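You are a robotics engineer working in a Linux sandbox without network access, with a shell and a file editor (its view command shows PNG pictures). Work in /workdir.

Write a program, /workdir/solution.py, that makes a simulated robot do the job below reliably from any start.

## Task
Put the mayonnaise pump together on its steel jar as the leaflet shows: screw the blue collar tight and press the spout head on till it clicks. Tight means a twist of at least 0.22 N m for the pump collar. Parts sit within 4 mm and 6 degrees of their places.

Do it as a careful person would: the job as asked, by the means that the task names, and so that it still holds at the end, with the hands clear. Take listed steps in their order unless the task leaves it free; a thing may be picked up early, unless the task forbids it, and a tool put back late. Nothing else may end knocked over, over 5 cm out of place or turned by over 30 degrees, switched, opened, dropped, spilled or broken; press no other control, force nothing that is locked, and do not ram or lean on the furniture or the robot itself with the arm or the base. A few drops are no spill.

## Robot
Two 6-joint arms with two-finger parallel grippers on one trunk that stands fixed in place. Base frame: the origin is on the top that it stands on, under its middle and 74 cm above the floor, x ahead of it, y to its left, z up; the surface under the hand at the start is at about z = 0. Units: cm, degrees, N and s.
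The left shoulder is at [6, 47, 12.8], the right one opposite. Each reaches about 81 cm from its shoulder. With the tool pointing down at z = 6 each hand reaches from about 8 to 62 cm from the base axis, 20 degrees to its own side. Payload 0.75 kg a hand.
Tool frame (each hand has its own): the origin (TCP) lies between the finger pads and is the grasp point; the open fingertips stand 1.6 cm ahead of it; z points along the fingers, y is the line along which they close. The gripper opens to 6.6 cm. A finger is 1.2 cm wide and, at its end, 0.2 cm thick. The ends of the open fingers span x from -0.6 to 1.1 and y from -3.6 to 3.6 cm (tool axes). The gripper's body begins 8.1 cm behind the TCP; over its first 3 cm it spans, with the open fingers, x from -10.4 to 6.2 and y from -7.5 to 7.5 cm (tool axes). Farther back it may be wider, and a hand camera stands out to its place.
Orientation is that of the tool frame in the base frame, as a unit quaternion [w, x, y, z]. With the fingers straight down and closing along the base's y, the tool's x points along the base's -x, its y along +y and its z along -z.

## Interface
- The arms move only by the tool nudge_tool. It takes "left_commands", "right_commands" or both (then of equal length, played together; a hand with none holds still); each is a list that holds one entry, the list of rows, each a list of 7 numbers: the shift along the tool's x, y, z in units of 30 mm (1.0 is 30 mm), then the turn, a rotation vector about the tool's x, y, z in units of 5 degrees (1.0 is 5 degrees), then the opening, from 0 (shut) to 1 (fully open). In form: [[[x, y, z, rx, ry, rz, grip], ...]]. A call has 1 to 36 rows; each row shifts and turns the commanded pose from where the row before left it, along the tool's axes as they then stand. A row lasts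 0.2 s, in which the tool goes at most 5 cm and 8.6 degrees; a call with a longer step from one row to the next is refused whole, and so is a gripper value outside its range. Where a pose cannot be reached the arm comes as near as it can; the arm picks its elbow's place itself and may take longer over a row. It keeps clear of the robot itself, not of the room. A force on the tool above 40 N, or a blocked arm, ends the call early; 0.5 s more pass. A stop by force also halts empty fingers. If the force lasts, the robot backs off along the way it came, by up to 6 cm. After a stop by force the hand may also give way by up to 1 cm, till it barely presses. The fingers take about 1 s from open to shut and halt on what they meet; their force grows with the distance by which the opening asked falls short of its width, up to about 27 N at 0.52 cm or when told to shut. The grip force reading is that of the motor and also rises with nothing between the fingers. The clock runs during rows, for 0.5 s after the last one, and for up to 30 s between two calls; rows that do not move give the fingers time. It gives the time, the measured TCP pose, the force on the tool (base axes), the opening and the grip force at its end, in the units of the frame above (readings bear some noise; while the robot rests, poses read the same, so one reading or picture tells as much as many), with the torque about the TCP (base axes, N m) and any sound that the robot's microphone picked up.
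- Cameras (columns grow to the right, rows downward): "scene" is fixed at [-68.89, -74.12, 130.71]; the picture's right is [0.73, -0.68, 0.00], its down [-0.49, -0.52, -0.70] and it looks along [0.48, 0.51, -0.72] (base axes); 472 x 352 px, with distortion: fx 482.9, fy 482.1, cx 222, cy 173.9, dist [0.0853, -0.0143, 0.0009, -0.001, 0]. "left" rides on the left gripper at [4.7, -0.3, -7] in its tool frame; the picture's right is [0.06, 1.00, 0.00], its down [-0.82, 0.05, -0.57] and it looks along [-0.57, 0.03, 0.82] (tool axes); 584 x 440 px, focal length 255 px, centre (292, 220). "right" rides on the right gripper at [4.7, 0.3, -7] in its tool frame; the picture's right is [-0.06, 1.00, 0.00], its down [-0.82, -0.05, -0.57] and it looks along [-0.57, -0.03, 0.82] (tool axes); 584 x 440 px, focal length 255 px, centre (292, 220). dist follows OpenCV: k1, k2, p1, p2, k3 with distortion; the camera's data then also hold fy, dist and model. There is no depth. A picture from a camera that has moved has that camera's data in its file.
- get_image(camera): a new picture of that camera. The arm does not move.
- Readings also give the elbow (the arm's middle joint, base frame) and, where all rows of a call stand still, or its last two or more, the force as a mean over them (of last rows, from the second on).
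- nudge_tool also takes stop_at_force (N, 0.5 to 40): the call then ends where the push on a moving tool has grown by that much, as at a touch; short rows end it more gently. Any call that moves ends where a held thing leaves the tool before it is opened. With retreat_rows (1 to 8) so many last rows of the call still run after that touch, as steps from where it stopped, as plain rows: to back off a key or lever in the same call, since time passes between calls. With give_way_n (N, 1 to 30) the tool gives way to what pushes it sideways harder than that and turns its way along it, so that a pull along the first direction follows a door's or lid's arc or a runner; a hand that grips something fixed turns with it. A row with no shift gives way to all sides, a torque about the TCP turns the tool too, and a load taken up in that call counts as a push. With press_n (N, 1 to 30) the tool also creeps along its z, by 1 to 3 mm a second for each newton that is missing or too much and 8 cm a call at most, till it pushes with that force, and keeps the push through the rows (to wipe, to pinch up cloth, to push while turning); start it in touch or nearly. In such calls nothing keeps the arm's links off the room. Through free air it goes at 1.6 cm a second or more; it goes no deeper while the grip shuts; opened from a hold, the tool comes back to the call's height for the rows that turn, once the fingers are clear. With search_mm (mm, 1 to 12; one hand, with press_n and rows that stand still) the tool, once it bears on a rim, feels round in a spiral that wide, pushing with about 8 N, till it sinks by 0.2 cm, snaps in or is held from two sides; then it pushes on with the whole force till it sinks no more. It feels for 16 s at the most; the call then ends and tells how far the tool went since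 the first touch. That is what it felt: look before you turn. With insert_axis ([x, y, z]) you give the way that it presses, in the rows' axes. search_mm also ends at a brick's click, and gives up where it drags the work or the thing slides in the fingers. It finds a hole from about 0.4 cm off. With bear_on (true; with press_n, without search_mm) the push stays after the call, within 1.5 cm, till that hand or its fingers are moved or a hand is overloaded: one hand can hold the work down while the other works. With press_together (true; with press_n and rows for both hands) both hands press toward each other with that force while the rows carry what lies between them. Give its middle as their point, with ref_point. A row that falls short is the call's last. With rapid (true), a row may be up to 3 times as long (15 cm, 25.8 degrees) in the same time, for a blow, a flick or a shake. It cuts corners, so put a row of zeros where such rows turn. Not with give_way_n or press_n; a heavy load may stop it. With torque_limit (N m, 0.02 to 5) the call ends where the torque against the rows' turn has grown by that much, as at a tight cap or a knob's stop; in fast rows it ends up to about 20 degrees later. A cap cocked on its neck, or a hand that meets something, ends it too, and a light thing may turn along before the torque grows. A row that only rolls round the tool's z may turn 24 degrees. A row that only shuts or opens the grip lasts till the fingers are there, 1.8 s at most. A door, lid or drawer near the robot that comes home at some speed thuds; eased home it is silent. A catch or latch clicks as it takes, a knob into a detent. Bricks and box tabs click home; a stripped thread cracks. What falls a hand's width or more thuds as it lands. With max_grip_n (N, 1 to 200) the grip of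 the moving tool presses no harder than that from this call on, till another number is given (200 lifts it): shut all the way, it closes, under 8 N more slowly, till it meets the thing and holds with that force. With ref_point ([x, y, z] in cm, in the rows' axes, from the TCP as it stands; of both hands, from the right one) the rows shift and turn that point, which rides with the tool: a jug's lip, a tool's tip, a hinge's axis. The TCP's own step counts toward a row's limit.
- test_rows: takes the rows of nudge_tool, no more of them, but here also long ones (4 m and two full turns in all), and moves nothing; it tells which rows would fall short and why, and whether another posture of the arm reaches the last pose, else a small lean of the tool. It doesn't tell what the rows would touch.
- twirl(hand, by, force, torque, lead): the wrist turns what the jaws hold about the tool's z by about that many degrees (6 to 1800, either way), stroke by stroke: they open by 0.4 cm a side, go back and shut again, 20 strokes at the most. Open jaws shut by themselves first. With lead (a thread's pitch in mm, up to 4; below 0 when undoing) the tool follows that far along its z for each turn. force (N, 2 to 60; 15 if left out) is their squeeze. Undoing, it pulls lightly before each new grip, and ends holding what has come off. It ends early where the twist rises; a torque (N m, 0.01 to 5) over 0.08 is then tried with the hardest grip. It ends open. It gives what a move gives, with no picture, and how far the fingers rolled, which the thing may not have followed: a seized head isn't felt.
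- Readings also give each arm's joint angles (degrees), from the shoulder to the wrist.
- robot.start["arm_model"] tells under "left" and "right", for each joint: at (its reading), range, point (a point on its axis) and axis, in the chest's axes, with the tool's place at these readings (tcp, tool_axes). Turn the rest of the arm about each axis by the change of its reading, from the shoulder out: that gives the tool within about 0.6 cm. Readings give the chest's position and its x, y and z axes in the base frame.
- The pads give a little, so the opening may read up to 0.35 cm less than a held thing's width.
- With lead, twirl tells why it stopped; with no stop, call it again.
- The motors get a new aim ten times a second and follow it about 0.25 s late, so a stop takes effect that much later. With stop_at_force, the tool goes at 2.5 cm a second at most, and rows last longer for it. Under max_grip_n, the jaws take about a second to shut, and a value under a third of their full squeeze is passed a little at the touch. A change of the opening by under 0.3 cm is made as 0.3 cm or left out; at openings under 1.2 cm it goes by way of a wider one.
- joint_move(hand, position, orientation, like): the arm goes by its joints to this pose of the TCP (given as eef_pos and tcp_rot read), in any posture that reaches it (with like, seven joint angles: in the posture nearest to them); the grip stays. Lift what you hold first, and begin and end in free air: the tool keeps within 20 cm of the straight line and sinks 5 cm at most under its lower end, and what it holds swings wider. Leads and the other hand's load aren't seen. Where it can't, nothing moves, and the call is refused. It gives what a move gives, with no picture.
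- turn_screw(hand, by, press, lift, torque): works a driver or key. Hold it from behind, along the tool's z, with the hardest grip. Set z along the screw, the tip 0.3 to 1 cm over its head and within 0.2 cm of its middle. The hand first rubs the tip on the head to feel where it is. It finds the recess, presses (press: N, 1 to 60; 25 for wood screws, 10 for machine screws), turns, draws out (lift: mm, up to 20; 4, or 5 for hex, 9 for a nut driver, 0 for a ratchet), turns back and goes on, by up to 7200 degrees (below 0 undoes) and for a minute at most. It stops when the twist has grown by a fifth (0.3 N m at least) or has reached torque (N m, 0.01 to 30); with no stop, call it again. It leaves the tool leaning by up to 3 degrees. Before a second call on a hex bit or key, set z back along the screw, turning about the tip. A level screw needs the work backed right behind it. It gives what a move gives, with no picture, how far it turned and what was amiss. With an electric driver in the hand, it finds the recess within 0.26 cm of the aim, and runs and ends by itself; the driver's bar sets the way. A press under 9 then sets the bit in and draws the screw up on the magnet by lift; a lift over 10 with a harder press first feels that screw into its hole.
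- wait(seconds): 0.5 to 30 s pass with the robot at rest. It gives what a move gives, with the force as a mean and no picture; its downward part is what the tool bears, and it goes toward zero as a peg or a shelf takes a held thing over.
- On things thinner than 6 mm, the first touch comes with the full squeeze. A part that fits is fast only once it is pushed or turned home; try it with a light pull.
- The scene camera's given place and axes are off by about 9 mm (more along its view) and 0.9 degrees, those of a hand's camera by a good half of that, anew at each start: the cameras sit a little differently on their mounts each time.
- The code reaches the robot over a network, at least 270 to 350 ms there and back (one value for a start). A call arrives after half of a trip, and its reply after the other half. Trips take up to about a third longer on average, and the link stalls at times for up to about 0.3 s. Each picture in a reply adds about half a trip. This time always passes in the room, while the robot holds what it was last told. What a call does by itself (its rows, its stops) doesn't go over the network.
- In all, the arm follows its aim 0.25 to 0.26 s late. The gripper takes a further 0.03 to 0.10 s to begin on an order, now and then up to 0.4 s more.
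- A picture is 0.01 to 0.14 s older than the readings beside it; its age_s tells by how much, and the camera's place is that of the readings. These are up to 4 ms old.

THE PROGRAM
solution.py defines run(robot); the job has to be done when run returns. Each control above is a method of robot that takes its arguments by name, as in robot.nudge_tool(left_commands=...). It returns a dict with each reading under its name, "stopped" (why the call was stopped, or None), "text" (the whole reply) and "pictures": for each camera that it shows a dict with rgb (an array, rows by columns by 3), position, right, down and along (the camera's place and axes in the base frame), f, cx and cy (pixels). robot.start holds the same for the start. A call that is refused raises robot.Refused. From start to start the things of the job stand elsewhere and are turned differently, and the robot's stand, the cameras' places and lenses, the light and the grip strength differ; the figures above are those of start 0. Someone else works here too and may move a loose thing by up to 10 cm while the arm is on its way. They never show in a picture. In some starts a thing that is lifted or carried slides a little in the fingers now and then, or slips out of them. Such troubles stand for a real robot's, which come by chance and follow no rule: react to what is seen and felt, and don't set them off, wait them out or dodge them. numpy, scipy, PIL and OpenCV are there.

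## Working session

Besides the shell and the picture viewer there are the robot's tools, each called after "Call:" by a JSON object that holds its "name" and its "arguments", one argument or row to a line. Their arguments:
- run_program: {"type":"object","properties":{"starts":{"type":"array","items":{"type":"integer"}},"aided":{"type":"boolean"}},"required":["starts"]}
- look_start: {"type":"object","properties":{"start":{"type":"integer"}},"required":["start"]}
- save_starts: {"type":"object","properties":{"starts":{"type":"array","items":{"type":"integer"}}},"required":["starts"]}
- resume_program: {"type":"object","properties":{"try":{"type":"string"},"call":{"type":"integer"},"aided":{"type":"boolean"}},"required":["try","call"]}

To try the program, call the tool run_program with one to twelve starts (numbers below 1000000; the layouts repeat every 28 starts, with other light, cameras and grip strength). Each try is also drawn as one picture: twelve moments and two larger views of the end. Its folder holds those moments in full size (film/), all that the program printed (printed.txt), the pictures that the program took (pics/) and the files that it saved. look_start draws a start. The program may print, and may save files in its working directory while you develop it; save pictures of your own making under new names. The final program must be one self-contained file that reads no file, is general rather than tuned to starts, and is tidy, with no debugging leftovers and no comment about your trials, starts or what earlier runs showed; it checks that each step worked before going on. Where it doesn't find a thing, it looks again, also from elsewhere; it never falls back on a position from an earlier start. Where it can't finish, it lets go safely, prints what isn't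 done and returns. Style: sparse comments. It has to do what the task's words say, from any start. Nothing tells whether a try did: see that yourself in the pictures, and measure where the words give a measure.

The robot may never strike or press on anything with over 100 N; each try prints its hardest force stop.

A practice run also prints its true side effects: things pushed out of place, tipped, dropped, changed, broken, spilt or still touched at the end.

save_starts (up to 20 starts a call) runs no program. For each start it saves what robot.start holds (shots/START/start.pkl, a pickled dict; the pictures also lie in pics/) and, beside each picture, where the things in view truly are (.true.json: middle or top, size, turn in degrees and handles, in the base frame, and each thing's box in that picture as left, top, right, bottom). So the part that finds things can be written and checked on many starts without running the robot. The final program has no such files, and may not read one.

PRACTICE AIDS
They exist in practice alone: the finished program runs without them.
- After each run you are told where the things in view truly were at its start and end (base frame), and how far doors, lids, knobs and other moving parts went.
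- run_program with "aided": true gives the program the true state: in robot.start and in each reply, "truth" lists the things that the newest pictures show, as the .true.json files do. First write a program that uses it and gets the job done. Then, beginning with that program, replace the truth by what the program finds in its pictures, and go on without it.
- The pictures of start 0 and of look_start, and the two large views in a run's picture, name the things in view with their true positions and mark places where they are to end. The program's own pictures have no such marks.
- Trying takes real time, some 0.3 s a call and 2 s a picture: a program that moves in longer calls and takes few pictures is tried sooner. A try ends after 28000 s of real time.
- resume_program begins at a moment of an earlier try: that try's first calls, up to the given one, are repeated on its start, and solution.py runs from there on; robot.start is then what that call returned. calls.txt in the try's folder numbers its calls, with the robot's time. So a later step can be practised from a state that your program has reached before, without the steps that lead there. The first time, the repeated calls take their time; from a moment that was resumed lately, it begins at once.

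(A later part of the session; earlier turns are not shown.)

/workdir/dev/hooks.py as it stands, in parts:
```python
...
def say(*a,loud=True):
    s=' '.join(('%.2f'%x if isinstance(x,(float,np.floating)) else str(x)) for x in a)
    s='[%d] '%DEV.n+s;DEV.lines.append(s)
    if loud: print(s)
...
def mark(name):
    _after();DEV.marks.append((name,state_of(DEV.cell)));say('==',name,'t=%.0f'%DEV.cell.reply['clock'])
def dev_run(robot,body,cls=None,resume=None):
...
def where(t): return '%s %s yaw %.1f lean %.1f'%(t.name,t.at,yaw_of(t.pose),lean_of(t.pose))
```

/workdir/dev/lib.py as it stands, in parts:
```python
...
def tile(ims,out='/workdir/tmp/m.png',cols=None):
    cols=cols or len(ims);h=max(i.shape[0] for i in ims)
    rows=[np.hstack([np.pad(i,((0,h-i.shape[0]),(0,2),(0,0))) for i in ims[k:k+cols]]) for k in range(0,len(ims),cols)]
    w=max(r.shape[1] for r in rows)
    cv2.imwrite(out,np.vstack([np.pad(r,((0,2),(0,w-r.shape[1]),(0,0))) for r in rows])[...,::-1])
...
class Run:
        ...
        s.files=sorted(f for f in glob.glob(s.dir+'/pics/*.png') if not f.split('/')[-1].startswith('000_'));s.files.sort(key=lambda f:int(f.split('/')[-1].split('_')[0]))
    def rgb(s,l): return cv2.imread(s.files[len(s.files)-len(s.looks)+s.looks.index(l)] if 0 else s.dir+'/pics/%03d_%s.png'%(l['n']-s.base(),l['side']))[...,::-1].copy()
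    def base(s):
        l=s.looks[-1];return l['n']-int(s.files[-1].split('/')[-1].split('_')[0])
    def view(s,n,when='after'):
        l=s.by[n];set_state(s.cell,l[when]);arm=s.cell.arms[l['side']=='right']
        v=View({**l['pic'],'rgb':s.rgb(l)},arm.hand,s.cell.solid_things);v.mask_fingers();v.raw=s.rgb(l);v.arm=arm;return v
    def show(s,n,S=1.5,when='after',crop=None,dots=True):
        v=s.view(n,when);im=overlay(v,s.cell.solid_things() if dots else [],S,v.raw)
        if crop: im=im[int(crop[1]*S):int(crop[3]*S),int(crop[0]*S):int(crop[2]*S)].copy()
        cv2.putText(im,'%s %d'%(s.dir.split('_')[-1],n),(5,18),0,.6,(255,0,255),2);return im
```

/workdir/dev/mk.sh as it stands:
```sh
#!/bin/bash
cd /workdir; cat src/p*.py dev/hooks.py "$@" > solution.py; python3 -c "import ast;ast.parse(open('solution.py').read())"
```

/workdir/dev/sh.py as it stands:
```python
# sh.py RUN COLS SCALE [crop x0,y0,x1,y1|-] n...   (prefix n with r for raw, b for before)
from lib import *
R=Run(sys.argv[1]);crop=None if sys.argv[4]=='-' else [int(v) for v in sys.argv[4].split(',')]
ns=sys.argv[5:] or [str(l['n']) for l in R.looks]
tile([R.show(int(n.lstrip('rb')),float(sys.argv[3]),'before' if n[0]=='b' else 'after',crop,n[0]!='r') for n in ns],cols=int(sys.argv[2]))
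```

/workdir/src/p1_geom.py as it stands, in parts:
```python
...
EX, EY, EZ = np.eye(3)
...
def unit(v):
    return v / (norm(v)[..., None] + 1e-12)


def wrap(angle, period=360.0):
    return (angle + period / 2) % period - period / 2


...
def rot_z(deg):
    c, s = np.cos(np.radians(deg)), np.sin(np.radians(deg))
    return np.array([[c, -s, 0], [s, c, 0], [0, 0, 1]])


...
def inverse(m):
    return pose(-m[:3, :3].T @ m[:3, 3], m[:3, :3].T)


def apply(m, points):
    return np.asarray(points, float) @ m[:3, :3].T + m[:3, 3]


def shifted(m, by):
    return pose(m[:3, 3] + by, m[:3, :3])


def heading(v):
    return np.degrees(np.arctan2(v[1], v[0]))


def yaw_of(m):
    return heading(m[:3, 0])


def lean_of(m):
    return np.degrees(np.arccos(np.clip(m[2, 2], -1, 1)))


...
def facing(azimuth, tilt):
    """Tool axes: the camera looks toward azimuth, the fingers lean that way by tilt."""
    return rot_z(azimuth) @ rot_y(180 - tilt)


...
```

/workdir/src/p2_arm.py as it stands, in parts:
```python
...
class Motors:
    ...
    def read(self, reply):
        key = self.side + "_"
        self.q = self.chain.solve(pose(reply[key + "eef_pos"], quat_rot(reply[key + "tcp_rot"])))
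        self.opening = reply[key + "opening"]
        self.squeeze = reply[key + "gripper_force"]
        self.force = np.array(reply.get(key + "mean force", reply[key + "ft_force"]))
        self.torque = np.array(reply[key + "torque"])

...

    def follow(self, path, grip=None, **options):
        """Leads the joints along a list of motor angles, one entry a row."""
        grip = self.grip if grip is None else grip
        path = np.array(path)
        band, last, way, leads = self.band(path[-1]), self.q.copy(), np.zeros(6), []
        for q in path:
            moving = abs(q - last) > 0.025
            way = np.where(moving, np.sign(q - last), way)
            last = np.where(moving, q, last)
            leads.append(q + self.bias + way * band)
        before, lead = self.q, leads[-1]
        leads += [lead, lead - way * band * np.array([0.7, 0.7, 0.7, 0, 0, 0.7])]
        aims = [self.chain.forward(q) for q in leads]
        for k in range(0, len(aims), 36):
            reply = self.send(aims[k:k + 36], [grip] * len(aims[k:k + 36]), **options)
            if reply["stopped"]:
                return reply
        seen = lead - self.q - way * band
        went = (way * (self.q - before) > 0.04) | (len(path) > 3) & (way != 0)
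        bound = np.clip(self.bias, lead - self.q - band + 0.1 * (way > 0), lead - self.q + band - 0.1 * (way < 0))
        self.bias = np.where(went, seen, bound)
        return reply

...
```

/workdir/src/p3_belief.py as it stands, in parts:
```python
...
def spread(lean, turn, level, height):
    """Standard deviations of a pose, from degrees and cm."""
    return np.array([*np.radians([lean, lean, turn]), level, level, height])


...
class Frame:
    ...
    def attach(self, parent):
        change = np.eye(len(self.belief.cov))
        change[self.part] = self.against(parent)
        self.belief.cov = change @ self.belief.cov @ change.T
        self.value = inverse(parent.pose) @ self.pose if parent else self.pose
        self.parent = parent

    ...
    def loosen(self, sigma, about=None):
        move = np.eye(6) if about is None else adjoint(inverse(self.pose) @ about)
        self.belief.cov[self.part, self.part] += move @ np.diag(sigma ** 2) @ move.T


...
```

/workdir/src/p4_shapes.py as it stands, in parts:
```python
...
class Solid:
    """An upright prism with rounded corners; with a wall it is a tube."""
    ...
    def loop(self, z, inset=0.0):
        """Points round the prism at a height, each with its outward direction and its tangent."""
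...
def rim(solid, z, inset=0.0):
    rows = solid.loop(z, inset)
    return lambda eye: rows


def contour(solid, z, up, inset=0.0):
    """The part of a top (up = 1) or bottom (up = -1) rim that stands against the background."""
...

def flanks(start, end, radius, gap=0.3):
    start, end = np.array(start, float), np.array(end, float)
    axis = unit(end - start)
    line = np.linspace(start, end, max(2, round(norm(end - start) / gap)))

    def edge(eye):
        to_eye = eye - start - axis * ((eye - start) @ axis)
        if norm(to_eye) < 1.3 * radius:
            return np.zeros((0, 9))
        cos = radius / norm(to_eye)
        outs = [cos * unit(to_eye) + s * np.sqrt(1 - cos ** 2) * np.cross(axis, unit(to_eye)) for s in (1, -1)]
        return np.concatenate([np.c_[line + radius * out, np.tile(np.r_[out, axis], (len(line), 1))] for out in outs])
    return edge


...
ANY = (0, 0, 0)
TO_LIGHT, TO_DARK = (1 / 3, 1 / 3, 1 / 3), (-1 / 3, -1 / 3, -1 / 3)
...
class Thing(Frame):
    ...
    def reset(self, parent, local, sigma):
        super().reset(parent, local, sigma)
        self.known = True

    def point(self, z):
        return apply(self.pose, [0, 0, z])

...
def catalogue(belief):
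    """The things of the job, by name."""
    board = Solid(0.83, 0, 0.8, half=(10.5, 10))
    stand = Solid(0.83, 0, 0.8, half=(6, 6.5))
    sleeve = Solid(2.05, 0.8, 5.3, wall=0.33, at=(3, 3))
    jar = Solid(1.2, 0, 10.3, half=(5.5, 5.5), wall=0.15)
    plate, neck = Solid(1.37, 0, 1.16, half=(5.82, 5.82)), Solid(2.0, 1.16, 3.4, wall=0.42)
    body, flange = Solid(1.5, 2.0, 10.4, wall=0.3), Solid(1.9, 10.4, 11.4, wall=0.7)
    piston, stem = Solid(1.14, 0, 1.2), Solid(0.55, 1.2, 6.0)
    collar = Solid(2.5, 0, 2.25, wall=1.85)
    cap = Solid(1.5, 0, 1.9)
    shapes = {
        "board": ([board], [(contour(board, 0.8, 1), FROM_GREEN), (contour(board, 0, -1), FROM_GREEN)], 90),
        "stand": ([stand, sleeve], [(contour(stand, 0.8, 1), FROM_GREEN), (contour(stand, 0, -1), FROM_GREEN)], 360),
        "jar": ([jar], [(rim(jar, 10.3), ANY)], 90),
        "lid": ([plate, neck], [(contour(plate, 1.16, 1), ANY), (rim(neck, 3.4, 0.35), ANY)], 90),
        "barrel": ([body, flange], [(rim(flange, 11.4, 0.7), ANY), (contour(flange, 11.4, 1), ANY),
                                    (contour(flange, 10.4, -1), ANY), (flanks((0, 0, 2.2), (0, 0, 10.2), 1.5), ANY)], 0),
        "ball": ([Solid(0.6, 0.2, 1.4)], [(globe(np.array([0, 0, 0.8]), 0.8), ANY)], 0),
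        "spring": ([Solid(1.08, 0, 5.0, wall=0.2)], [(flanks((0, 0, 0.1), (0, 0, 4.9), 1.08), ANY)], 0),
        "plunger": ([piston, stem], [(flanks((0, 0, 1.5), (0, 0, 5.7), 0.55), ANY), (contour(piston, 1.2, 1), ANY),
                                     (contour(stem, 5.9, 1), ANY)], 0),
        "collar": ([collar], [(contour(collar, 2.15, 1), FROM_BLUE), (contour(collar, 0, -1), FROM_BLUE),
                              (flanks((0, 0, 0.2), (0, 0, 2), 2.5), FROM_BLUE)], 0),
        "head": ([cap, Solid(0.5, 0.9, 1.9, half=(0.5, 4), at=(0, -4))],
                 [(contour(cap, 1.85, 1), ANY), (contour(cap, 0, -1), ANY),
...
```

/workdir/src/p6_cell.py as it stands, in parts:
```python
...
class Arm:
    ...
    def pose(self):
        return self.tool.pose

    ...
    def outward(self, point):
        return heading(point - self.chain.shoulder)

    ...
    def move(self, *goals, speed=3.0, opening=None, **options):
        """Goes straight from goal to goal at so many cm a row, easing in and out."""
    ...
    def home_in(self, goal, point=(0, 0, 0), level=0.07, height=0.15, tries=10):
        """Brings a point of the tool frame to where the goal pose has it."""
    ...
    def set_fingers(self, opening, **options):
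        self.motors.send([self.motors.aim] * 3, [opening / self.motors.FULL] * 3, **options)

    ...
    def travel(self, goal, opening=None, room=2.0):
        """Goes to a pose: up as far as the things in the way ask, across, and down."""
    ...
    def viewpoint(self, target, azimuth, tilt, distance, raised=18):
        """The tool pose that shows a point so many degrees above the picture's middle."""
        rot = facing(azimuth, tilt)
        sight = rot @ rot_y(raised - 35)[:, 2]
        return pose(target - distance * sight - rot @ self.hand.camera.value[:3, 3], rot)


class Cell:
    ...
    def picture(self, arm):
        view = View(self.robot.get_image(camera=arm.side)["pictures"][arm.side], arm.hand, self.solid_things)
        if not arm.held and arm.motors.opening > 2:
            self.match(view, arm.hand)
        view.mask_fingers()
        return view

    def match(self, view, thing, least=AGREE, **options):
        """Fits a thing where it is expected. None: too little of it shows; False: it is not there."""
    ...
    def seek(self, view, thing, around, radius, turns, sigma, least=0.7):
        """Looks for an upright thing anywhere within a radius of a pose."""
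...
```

View /workdir/tmp/m.png

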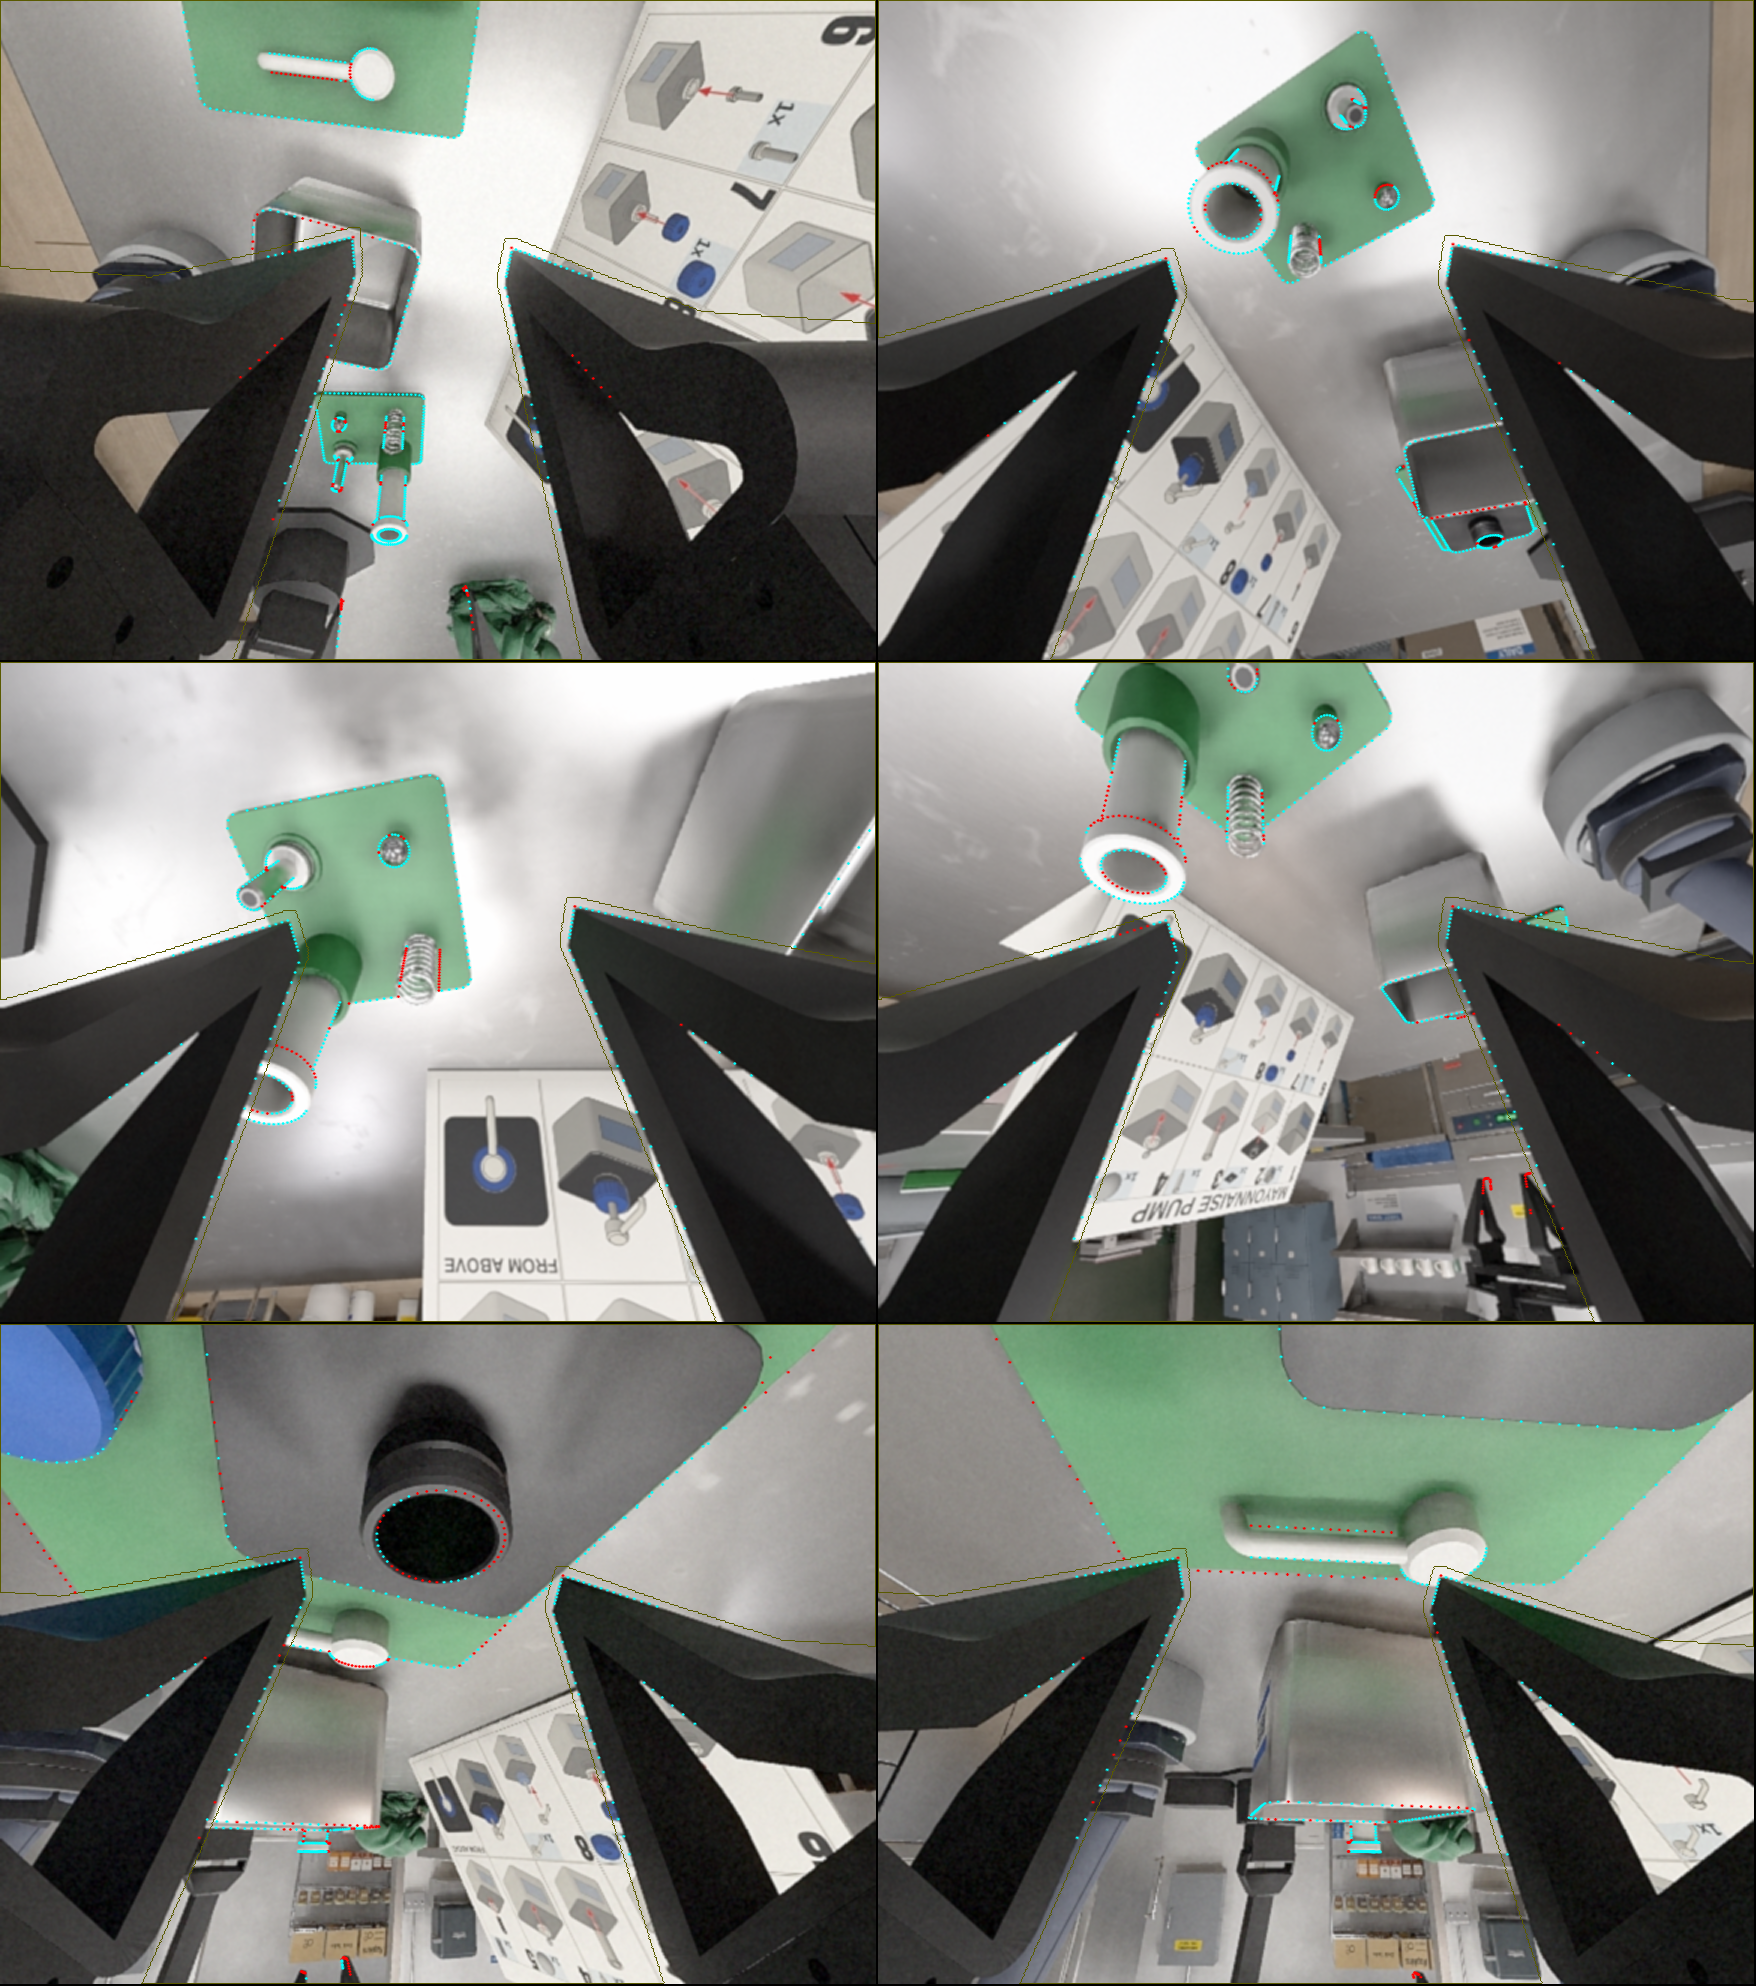

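```bash
cd /workdir/dev; head -8 ../runs/010_start1/calls.txt | cut -c1-150; python3 - <<'EOF'
s=open('lib.py').read()
a=s.index("    def rgb(s,l)");b=s.index("    def view(s,n")
s=s[:a]+"    def rgb(s,l): return cv2.imread(s.files[len(s.files)-len(s.looks)+[x['n'] for x in s.looks].index(l['n'])])[...,::-1].copy()\n"+s[b:]
open('lib.py','w').write(s)
EOF
python3 - <<'EOF'
from lib import *
ims=[]
for s in (1,2,3,4):
    R=Run(f'010_start{s}')
    ims+=[R.show(n,1.25,crop=(100,20,484,300),dots=n==20) for n in (20,22,25,27)]
tile(ims,cols=4)
EOF
```

```text
1 3.7 s nudge_tool
2 7.5 s nudge_tool
3 10.2 s nudge_tool
4 10.5 s get_image
5 17.4 s nudge_tool
6 17.7 s get_image
7 25.1 s nudge_tool
8 25.4 s get_image
```

View /workdir/tmp/m.png

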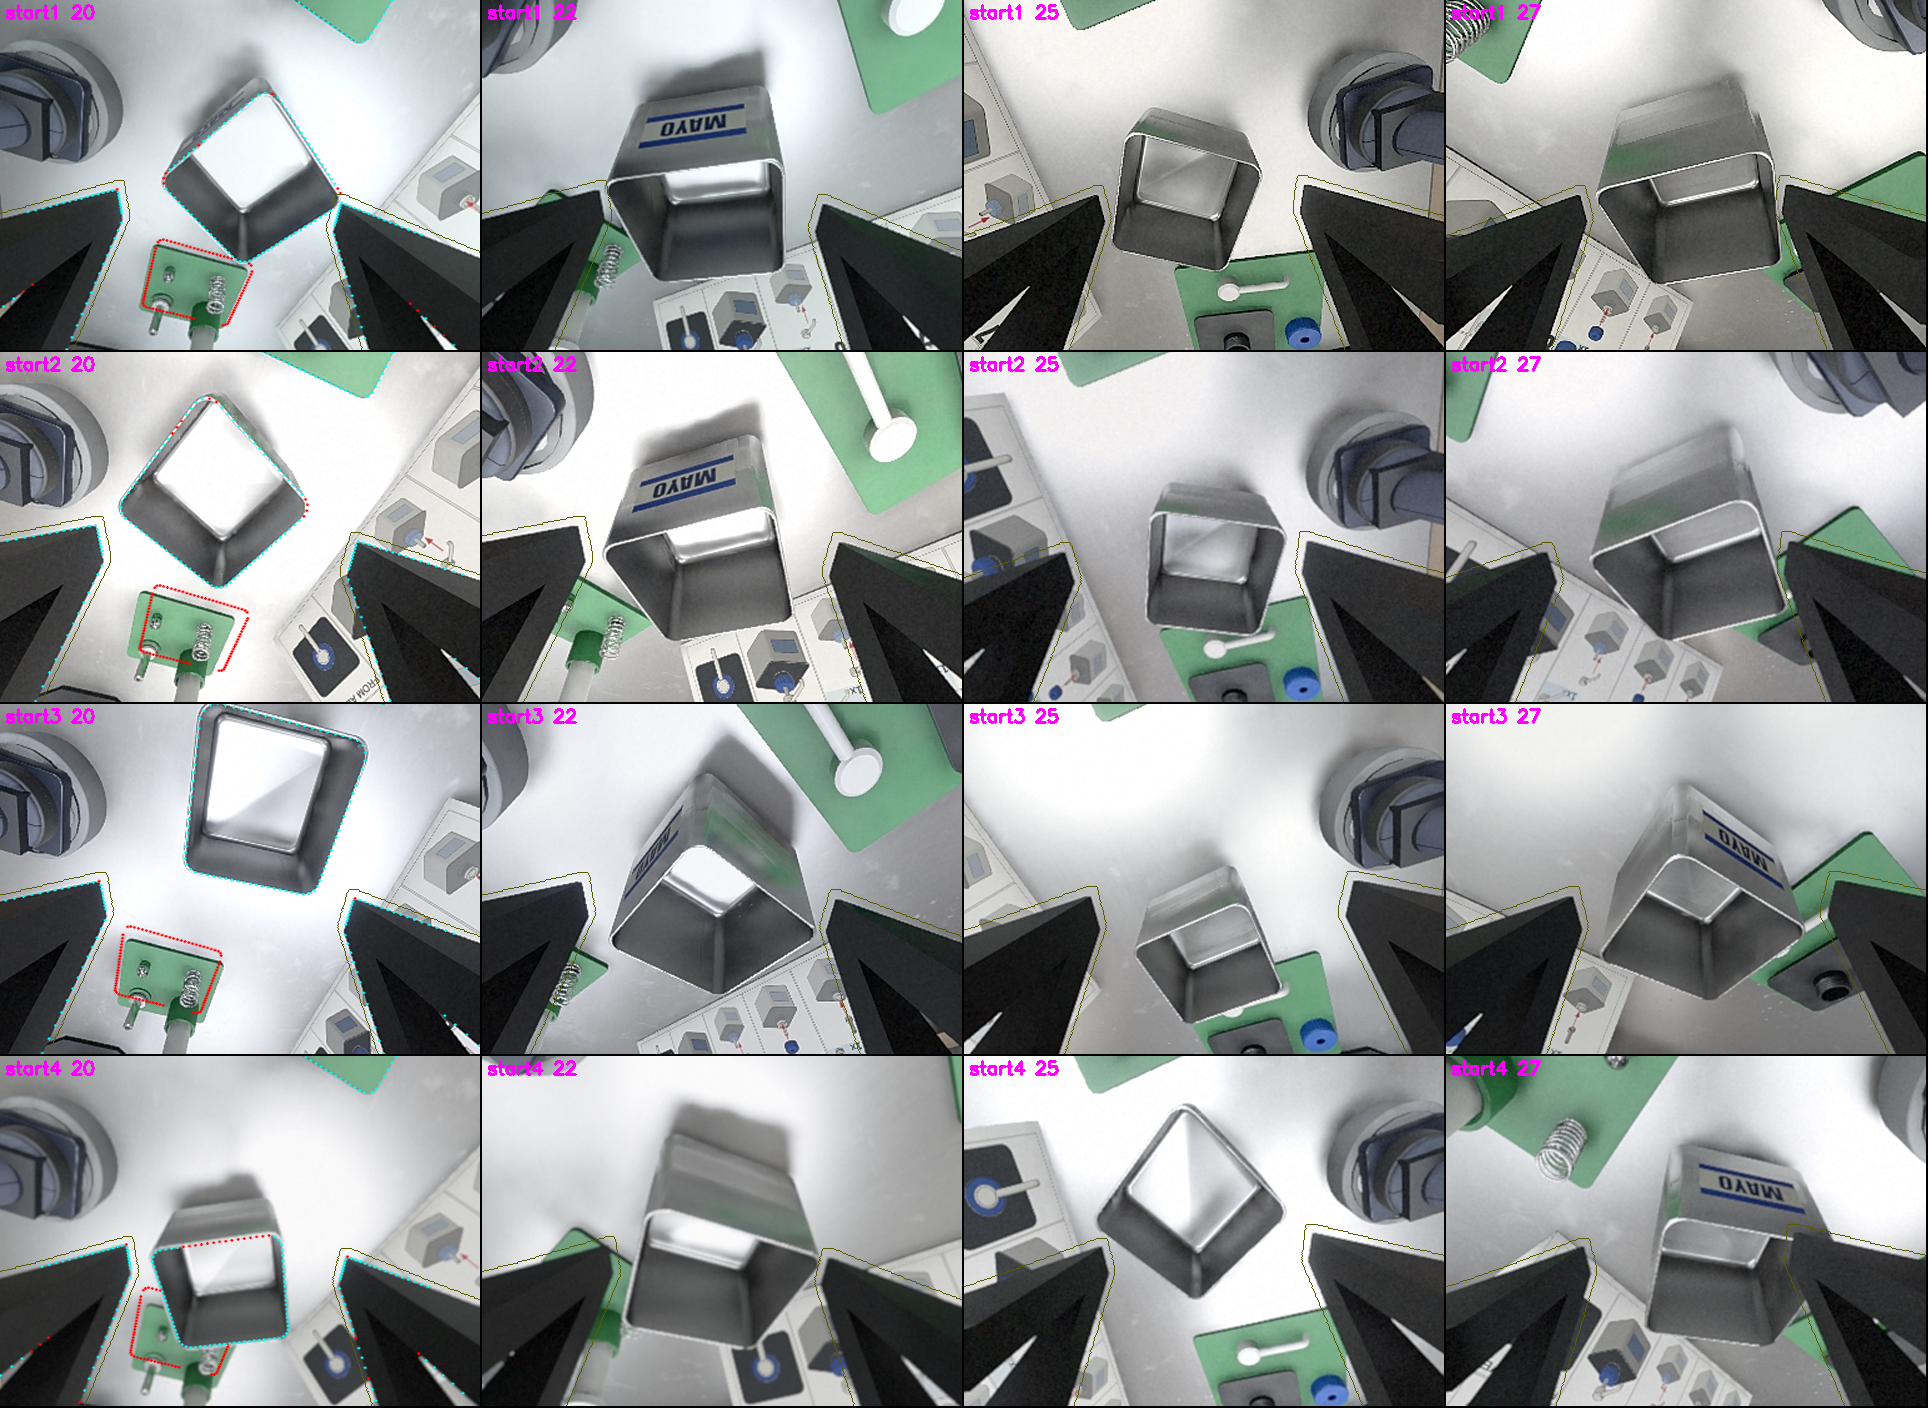

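```bash
cd /workdir; python3 - <<'EOF'
p='/workdir/src/p4_shapes.py';s=open(p).read()
s=s.replace('''def flanks(start''','''def crease(solid, z, side, inset=0.0):
    """The part of a top rim whose outer (side = 1) or inner (side = -1) wall faces the eye."""
    rows = solid.loop(z, inset)
    return lambda eye: rows[side * (unit(eye - rows[:, :3]) * rows[:, 3:6]).sum(1) > 0.04]


def flanks(start''')
s=s.replace('''"jar": ([jar], [(rim(jar, 10.3), ANY)], 90),''','''"jar": ([jar], [(crease(jar, 10.3, 1), TO_DARK), (crease(jar, 10.3, -1, 0.17), TO_LIGHT)], 90),''')
s=s.replace("jar = Solid(1.2, 0, 10.3","jar = Solid(1.35, 0, 10.3")
open(p,'w').write(s)
EOF
cat > dev/t3.py <<'EOF'
PAD=np.array([.25,0,.8])
def look(c,arm,*names):
    v=c.picture(arm);return [c.match(v,c.things[n]) for n in names if c.things[n].known]
def park(arm): arm.travel(pose([19,27*arm.sign,26],facing(-55*arm.sign,0)),opening=6.6)
def survey(c):
    T=c.things
    for arm in c.arms: arm.move(pose([20,24*arm.sign,30],facing(-50*arm.sign,0)))
    for arm,name in ((c.left,'board'),(c.right,'stand')):
        s=arm.sign;th=T[name];mid=np.array([14,22.5*s,0])
        arm.move(arm.viewpoint(mid,-60*s,-22,36,14));v=c.picture(arm)
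        ok=c.seek(v,th,pose(mid,rot_z(-90)),12,range(-88,90,4),spread(.05,5,2,.02))
        for az,tilt,d in ((-110,-10,32),(-10,0,30),(-60,20,30)):
            arm.move(arm.viewpoint(th.at,az*s,tilt,d,14));v=c.picture(arm);c.match(v,th,reaches=(10,6,4,3,2,2))
        park(arm)
    for n,p,x in[('lid','board',(-3.5,3,.8)),('collar','board',(-3.5,-7,.8)),('head','board',(7,3,.8)),('barrel','stand',(3,3,.8)),('spring','stand',(-3,3,.8)),('plunger','stand',(3,-3.5,.8)),('ball','stand',(-3,-3.5,1.6))]:
        T[n].reset(T[p],pose(x),spread(.1,1 if T[n].symmetry else 0,.05,.02))
    for arm in c.arms:
        s=arm.sign;mid=np.array([16,0,10.3])
        arm.move(arm.viewpoint(mid,-75*s,0,27,10));v=c.picture(arm)
        c.match(v,T['board']);c.match(v,T['stand'])
        if not T['jar'].known: c.seek(v,T['jar'],pose([16,0,0],rot_z(-90)),12,range(-44,46,4),spread(.05,5,2,.02))
        else: c.match(v,T['jar'])
        arm.move(arm.viewpoint(T['jar'].point(6),-45*s,15,26,10));look(c,arm,'board','stand','jar')
        park(arm)
    say(where(T['jar']))
def grip_pose(th,h,az,tilt):
    rot=facing(az,tilt);return pose(th.point(h)-rot@PAD,rot)
def pick(c,arm,name,h,az,tilt,base,up=4,force=200,lift=6):
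    th=c.things[name]
    arm.travel(shifted(grip_pose(th,h,az,tilt),up*EZ),opening=6.6);look(c,arm,base,name)
    arm.move(shifted(grip_pose(th,h,az,tilt),.3*EZ),speed=1);arm.home_in(grip_pose(th,h,az,tilt));look(c,arm,base,name)
    ok=arm.home_in(grip_pose(th,h,az,tilt));z=arm.pose[:3,3].copy()
    arm.set_fingers(0,max_grip_n=force);say(name,'homed',ok,'open',arm.motors.opening,'sq',arm.motors.squeeze,'shift',arm.pose[:3,3]-z)
    th.attach(arm.tool);arm.held=th;th.loosen(spread(1,1 if th.symmetry else 0,.07,.05),pose(th.point(h)))
    b=th.value.copy();look(c,arm,base,name)
    arm.move(shifted(arm.pose,lift*EZ),speed=.8);th.loosen(spread(1,1 if th.symmetry else 0,.05,.05),pose(th.point(h)));look(c,arm,base,name)
    say(name,'in hand',apply(b,[0,0,h]),apply(th.value,[0,0,h]),'axis',b[:3,2],th.value[:3,2],'open',arm.motors.opening)
def body(c):
    T=c.things;L,R=c.arms
    survey(c);mark('surveyed')
    pick(c,L,'lid',2.45,-70,15,'board');mark('lid held')
    lid=T['lid']
    L.travel(pose([18,8,24],facing(-70,15)))
    for z,tilt,raised in ((0,40,-15),(0,35,10)):
        R.move(R.viewpoint(lid.point(1),70,tilt,28,raised));look(c,R,'lid')
    L.move(pose([18,8,26],facing(-70,60)));R.move(R.viewpoint(lid.point(1),70,38,27,-12));look(c,R,'lid')
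    L.move(pose([18,20,26],facing(-70,15)))
    park(R)
    pick(c,R,'barrel',10.9,70,15,'stand',lift=8);mark('barrel held')
    R.travel(pose([18,-14,30],facing(70,15)));look(c,R,'stand','barrel')
    L.move(L.viewpoint(T['barrel'].point(3),-80,42,30,-8));look(c,L,'barrel')
    R.move(pose([18,-14,28],facing(70,50)));look(c,L,'barrel')
def run(robot): dev_run(robot,body)
EOF
dev/mk.sh dev/t3.py
```

```text
(no output)
```

Call:
{"name": "run_program", "arguments": {
  "starts": [2]
}}

```text
start 2: the program ran to its end; ended at 155 s after 68 calls; force stops 0; side effects: mayo lid is still touched; mayo barrel is still touched; picture: runs/011_start2/film.png
truly, at the start (base frame, cm): pump jar middle [16.1, 2.6, 5.2], turned -115.0 degrees; pump lid middle [19.6, 27.3, 2.5], turned -91.0 degrees; pump barrel middle [20.0, -23.0, 6.5], turned -90.0 degrees; valve ball middle [13.5, -17.0, 2.4], turned -90.0 degrees; pump spring middle [20.0, -17.0, 3.3], turned -90.0 degrees; pump plunger middle [13.5, -23.0, 3.8], turned -90.0 degrees; pump collar middle [9.6, 27.4, 1.9], turned -91.0 degrees; spout head middle [16.1, 16.9, 1.9], turned -91.0 degrees; mayonnaise pump leaflet middle [41.7, 3.9, 13.3], turned -97.0 degrees; draining stand middle [17.0, -20.0, 2.7], turned -90.0 degrees; draining board middle [16.5, 23.8, 0.4], turned -91.0 degrees
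truly, at the end (base frame, cm): pump jar middle [16.1, 2.6, 5.2], turned -115.0 degrees; pump lid middle [14.4, 8.0, 20.4], turned -102.0 degrees; pump barrel middle [19.1, -10.6, 22.7], turned -89.0 degrees; valve ball middle [13.5, -17.0, 2.4], turned -90.0 degrees; pump spring middle [20.0, -17.0, 3.3], turned -90.0 degrees; pump plunger middle [13.5, -23.0, 3.8], turned -90.0 degrees; pump collar middle [9.6, 27.4, 1.9], turned -91.0 degrees; spout head middle [16.1, 16.9, 1.9], turned -91.0 degrees; draining board middle [16.5, 23.8, 0.4], turned -91.0 degrees; draining stand middle [17.0, -20.0, 2.7], turned -90.0 degrees; mayonnaise pump leaflet middle [41.7, 3.9, 13.3], turned -97.0 degrees
[30] jar [16.19  2.53 -0.02] yaw -113.9 lean 0.0
[30] == surveyed t=82
[37] lid homed True open 3.88 sq 29.20 shift [ 0.03 -0.01  0.  ]
[40] lid in hand [0.27 0.03 0.78] [0.15 0.   0.75] axis [-0.27 -0.   -0.96] [-0.26 -0.   -0.97] open 3.88
[40] == lid held t=98
[59] barrel homed True open 3.64 sq 29.40 shift [-0.01 -0.01  0.  ]
[62] barrel in hand [ 0.18 -0.01  0.82] [ 0.18 -0.    0.76] axis [-0.25  0.   -0.97] [-0.23  0.   -0.97] open 3.64
[62] == barrel held t=144
[68] == end t=155
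```

```bash
cd /workdir/dev; tail -n +8 ../runs/011_start2/log.txt
```

```text
[19] look right right hand 0.89/89 stand 0.91/75
[22] look left left hand 0.97/97 board 1.00/47 stand 0.84/76 jar 0.97/60 jar 0.97/60 jar 0.97/60 jar 0.54/33
[24] look left left hand 0.95/95 board 1.00/63 stand 0.86/31 jar 0.98/63
[27] look right right hand 0.85/85 board 0.91/81 stand 1.00/27 jar 0.96/77
[29] look right right hand 0.86/86 board 0.75/47 stand 1.00/27 jar 0.97/62
[30] jar [16.19  2.53 -0.02] yaw -113.9 lean 0.0
[30] == surveyed t=82
[32] look left left hand 0.97/97 board 1.00/55 lid 1.00/98
[35] look left left hand 0.97/97 board 0.96/23 lid 1.00/95
[37] lid homed True open 3.88 sq 29.20 shift [ 0.03 -0.01  0.  ]
[38] look left board 0.96/23 lid 0.99/79
[40] lid in hand [0.27 0.03 0.78] [0.15 0.   0.75] axis [-0.27 -0.   -0.96] [-0.26 -0.   -0.97] open 3.88
[40] look left board 1.00/21 lid 0.97/78
[40] == lid held t=98
[43] look right right hand 0.65/65 lid 0.83/44
[45] look right right hand 0.64/64 lid 0.84/56
[48] look right right hand 0.62/62 lid 0.97/39
[52] look right right hand 0.95/95 stand 1.00/49 barrel 0.85/109
[55] look right right hand 0.94/94 stand 0.94/47 barrel 0.64/83
[59] barrel homed True open 3.64 sq 29.40 shift [-0.01 -0.01  0.  ]
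[60] look right stand 0.96/47 barrel 0.68/79
[62] barrel in hand [ 0.18 -0.01  0.82] [ 0.18 -0.    0.76] axis [-0.25  0.   -0.97] [-0.23  0.   -0.97] open 3.64
[62] look right stand 1.00/42 barrel 0.66/80
[62] == barrel held t=144
[64] look right stand 1.00/16 barrel 0.65/79
[66] look left barrel 0.87/61
[68] look left barrel 0.92/59
[68] == end t=155
```

```bash
cd /workdir/dev; python3 sh.py 011 3 1.7 100,20,484,330 40 r43 r45 r48 55 62 r66 r68 66
```

```text
(no output)
```

View /workdir/tmp/m.png

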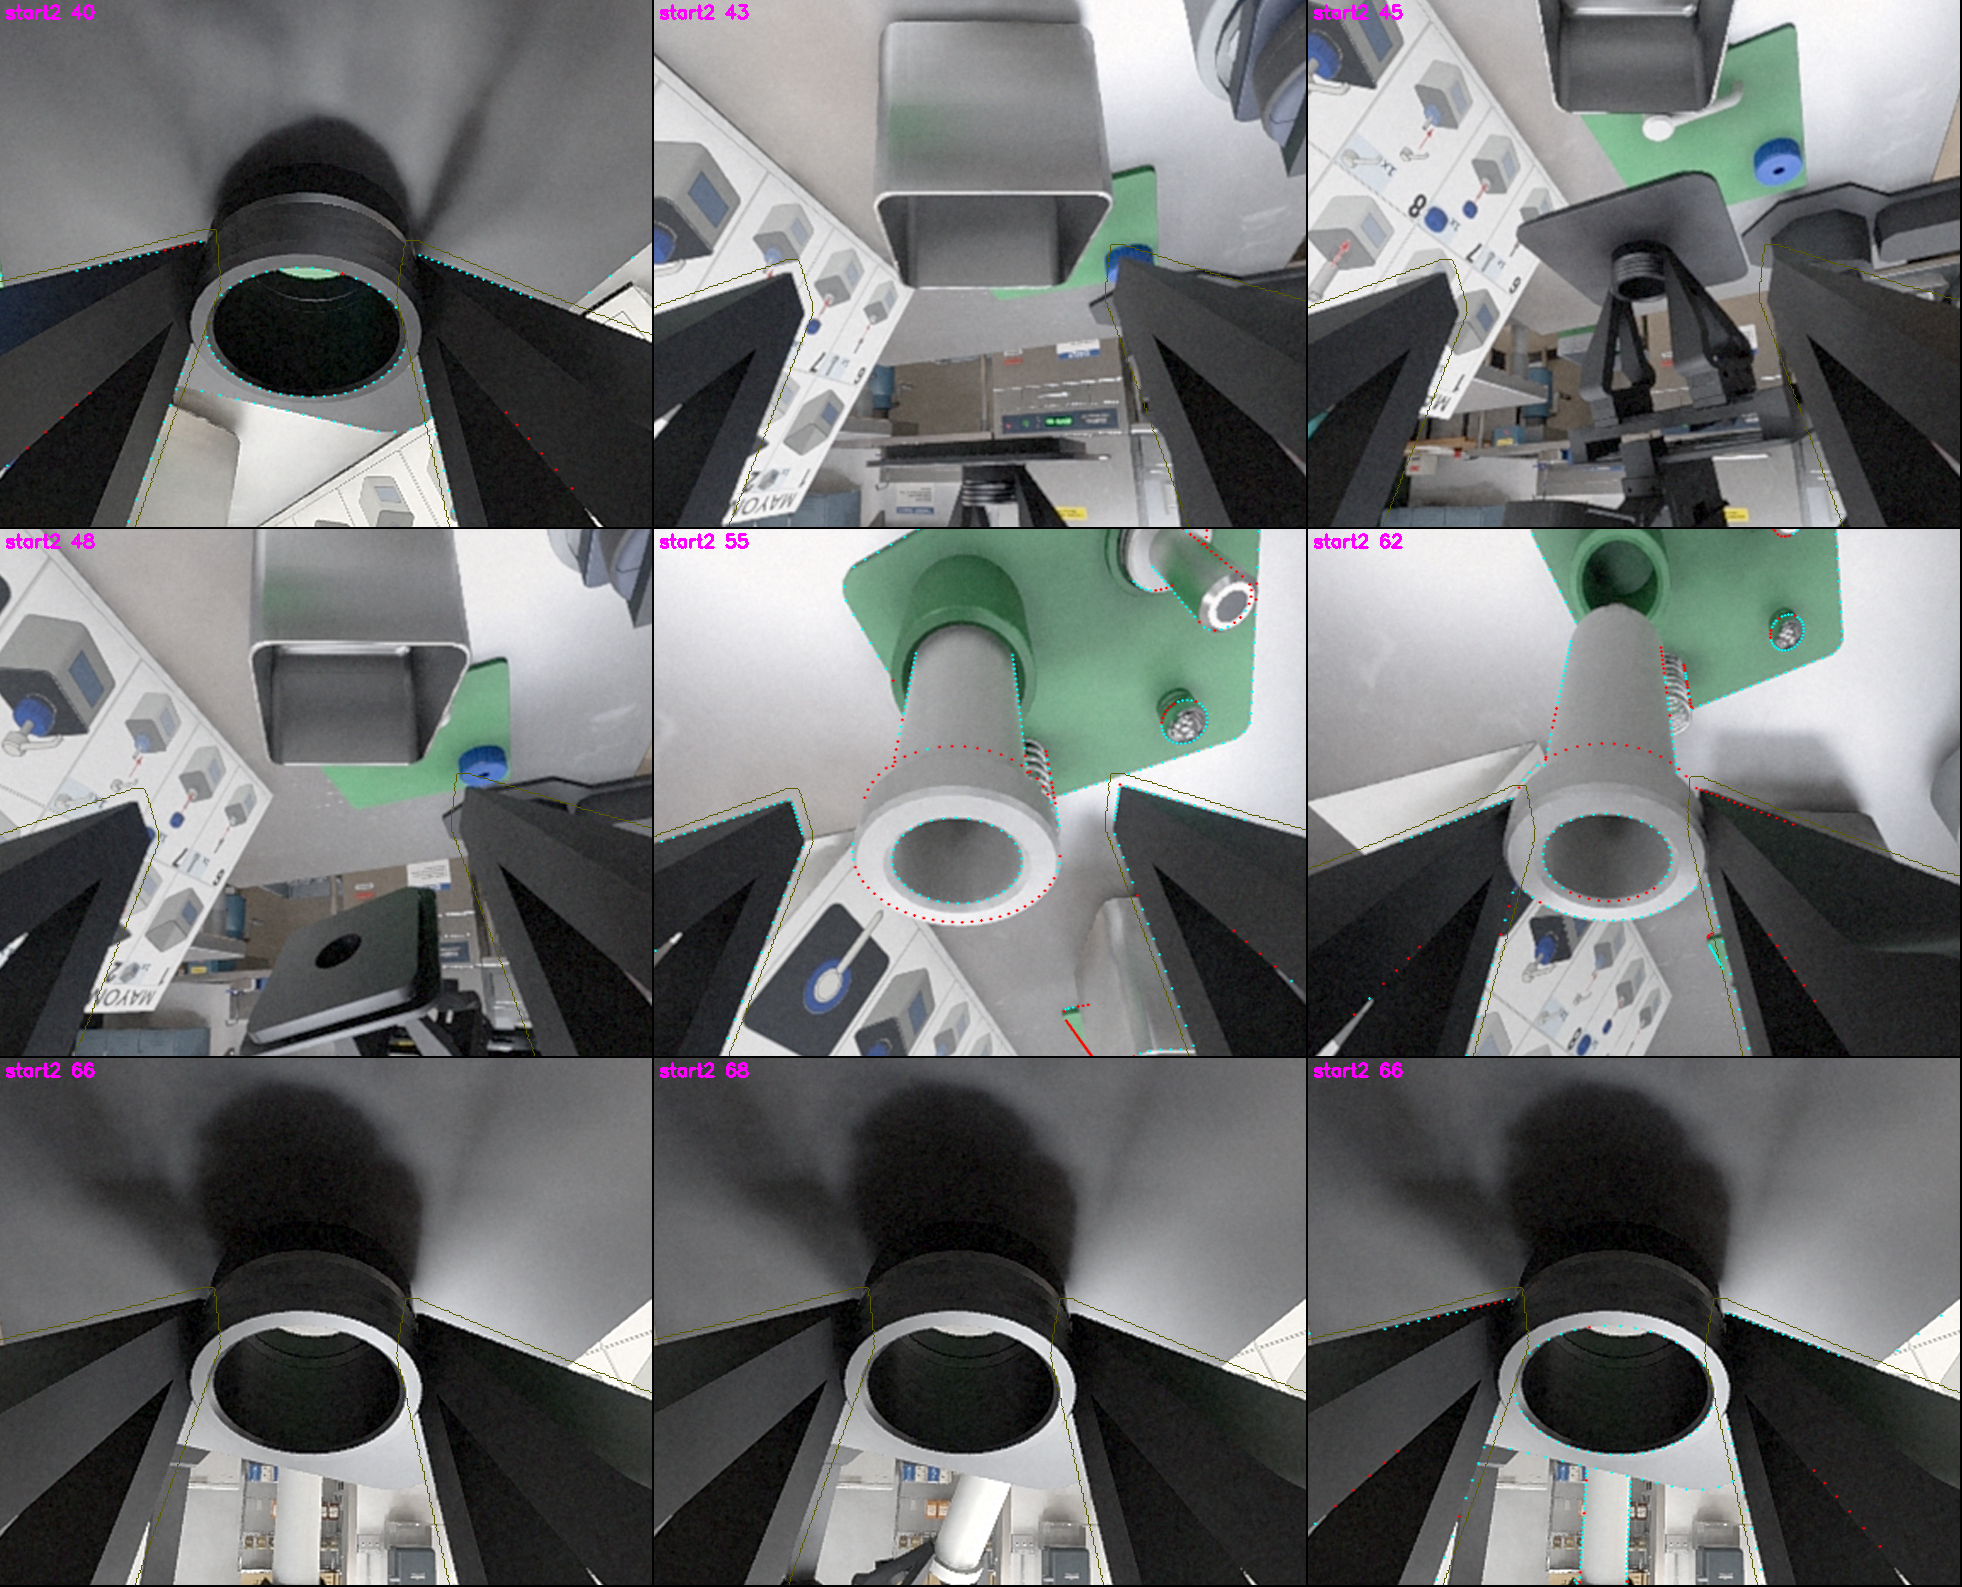

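```bash
cd /workdir; python3 - <<'EOF'
p='/workdir/src/p2_arm.py';s=open(p).read()
s=s.replace("def follow(self, path, grip=None, **options):","def follow(self, path, grip=None, free=True, **options):")
s=s.replace("        self.bias = np.where(went, seen, bound)\n","        if free:\n            self.bias = np.where(went, seen, bound)\n")
open(p,'w').write(s)
p='/workdir/src/p4_shapes.py';s=open(p).read()
s=s.replace("plate, neck = Solid(1.37, 0, 1.16, half=(5.82, 5.82))","plate, neck = Solid(1.37, 0.8, 1.16, half=(5.82, 5.82))")
s=s.replace('"lid": ([plate, neck],','"lid": ([plate, neck, Solid(1.1, 0, 0.8, half=(5.2, 5.2))],')
s=s.replace('''(rim(flange, 11.4, 0.7), ANY), (contour(flange, 11.4, 1), ANY),
                                    (contour(flange, 10.4, -1), ANY), ''','''(rim(flange, 11.25, 0.7), ANY), (rim(flange, 11.4), ANY),
                                    ''')
open(p,'w').write(s)
s=open('/workdir/dev/t3.py').read();open('/workdir/dev/t3.py','w').write(s[:s.index('def body')])
EOF
cat > dev/res.py <<'EOF'
from lib import *
import base64,zlib
R=Run(sys.argv[1]);st=dict(R.marks)[sys.argv[2]]
open('/workdir/tmp/resume.py','w').write('import base64,zlib\nRESUME=pickle.loads(zlib.decompress(base64.b64decode(%r)))\n'%base64.b64encode(zlib.compress(pickle.dumps(dict(start=R.start,state=st)))))
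print(R.dir,'call',st['n'])
EOF
cat > dev/t4.py <<'EOF'
def seat_goal(arm,th,base,z,yaw):
    return base.pose@pose([0,0,z],rot_z(yaw))@inverse(th.value)
def yaw_for(arm,th,base,az,step=0):
    t=seat_goal(arm,th,base,0,0);y=wrap(az-(heading(t[:3,1])-90))
    return round(y/step)*step if step else y
def report(arm,th,base,tag):
    rel=inverse(base.pose)@th.pose
    say(tag,'rel',rel[:3,3],'lean',lean_of(rel),'yaw',wrap(yaw_of(rel),90),'F',arm.motors.force,'open',arm.motors.opening)
def insert(c,arm,obs,name,base,zs,entry,seat,step=0,names=(),push=(0,.2,.4),openw=6.6):
    th,b=c.things[name],c.things[base];az=arm.outward(b.at);yaw=yaw_for(arm,th,b,az,step)
    tip=th.value[:3,3];G=lambda z:seat_goal(arm,th,b,z,yaw)
    arm.travel(G(entry+3));look(c,arm,*names,name)
    obs.travel(obs.viewpoint(b.point(entry+1),obs.outward(b.at),40,27,8),opening=6.6);look(c,obs,*names,name)
    arm.move(G(entry+.8),speed=1);look(c,arm,*names,name);look(c,obs,*names,name)
    ok=arm.home_in(G(entry+.25),tip,.06);report(arm,th,b,'entry %s'%ok)
    for z in zs:
        arm.move(G(z),speed=.4,free=False);report(arm,th,b,'cmd %.2f'%z)
    for p in push:
        arm.move(G(seat-p),speed=.5,free=False);report(arm,th,b,'push %.2f'%p)
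    th.loosen(spread(1,1 if th.symmetry else 0,.05,.1));look(c,arm,*names,name);look(c,obs,*names,name);report(arm,th,b,'seen')
    arm.set_fingers(openw);arm.held=None;th.attach(b);th.loosen(spread(1,1 if th.symmetry else 0,.05,.1))
    arm.move(shifted(arm.pose,4*EZ),speed=1);look(c,arm,*names,name);look(c,obs,*names,name);report(arm,th,b,'left')
def body(c):
    T=c.things;L,R=c.arms
    insert(c,L,R,'lid','jar',(10.1,9.8),10.3,9.5,90,('board','stand','jar'),(0,.2,.4,.6,.8))
    T['lid'].attach(None);T['jar'].attach(T['lid']);park(R);park(L);mark('lid on')
    pick(c,R,'barrel',10.9,70,20,'stand',lift=8);mark('barrel held')
    insert(c,R,L,'barrel','lid',(3.0,2.4,1.6,.6,-1,-4),3.4,-7.0,0,('board','stand','lid'),(0,.2))
    park(L);mark('barrel in')
def run(robot): dev_run(robot,body,resume=RESUME)
EOF
cd dev; python3 res.py 011 'lid held'; ./mk.sh dev/t3.py tmp/resume.py dev/t4.py
```

```text
/workdir/runs/011_start2 call 40
```

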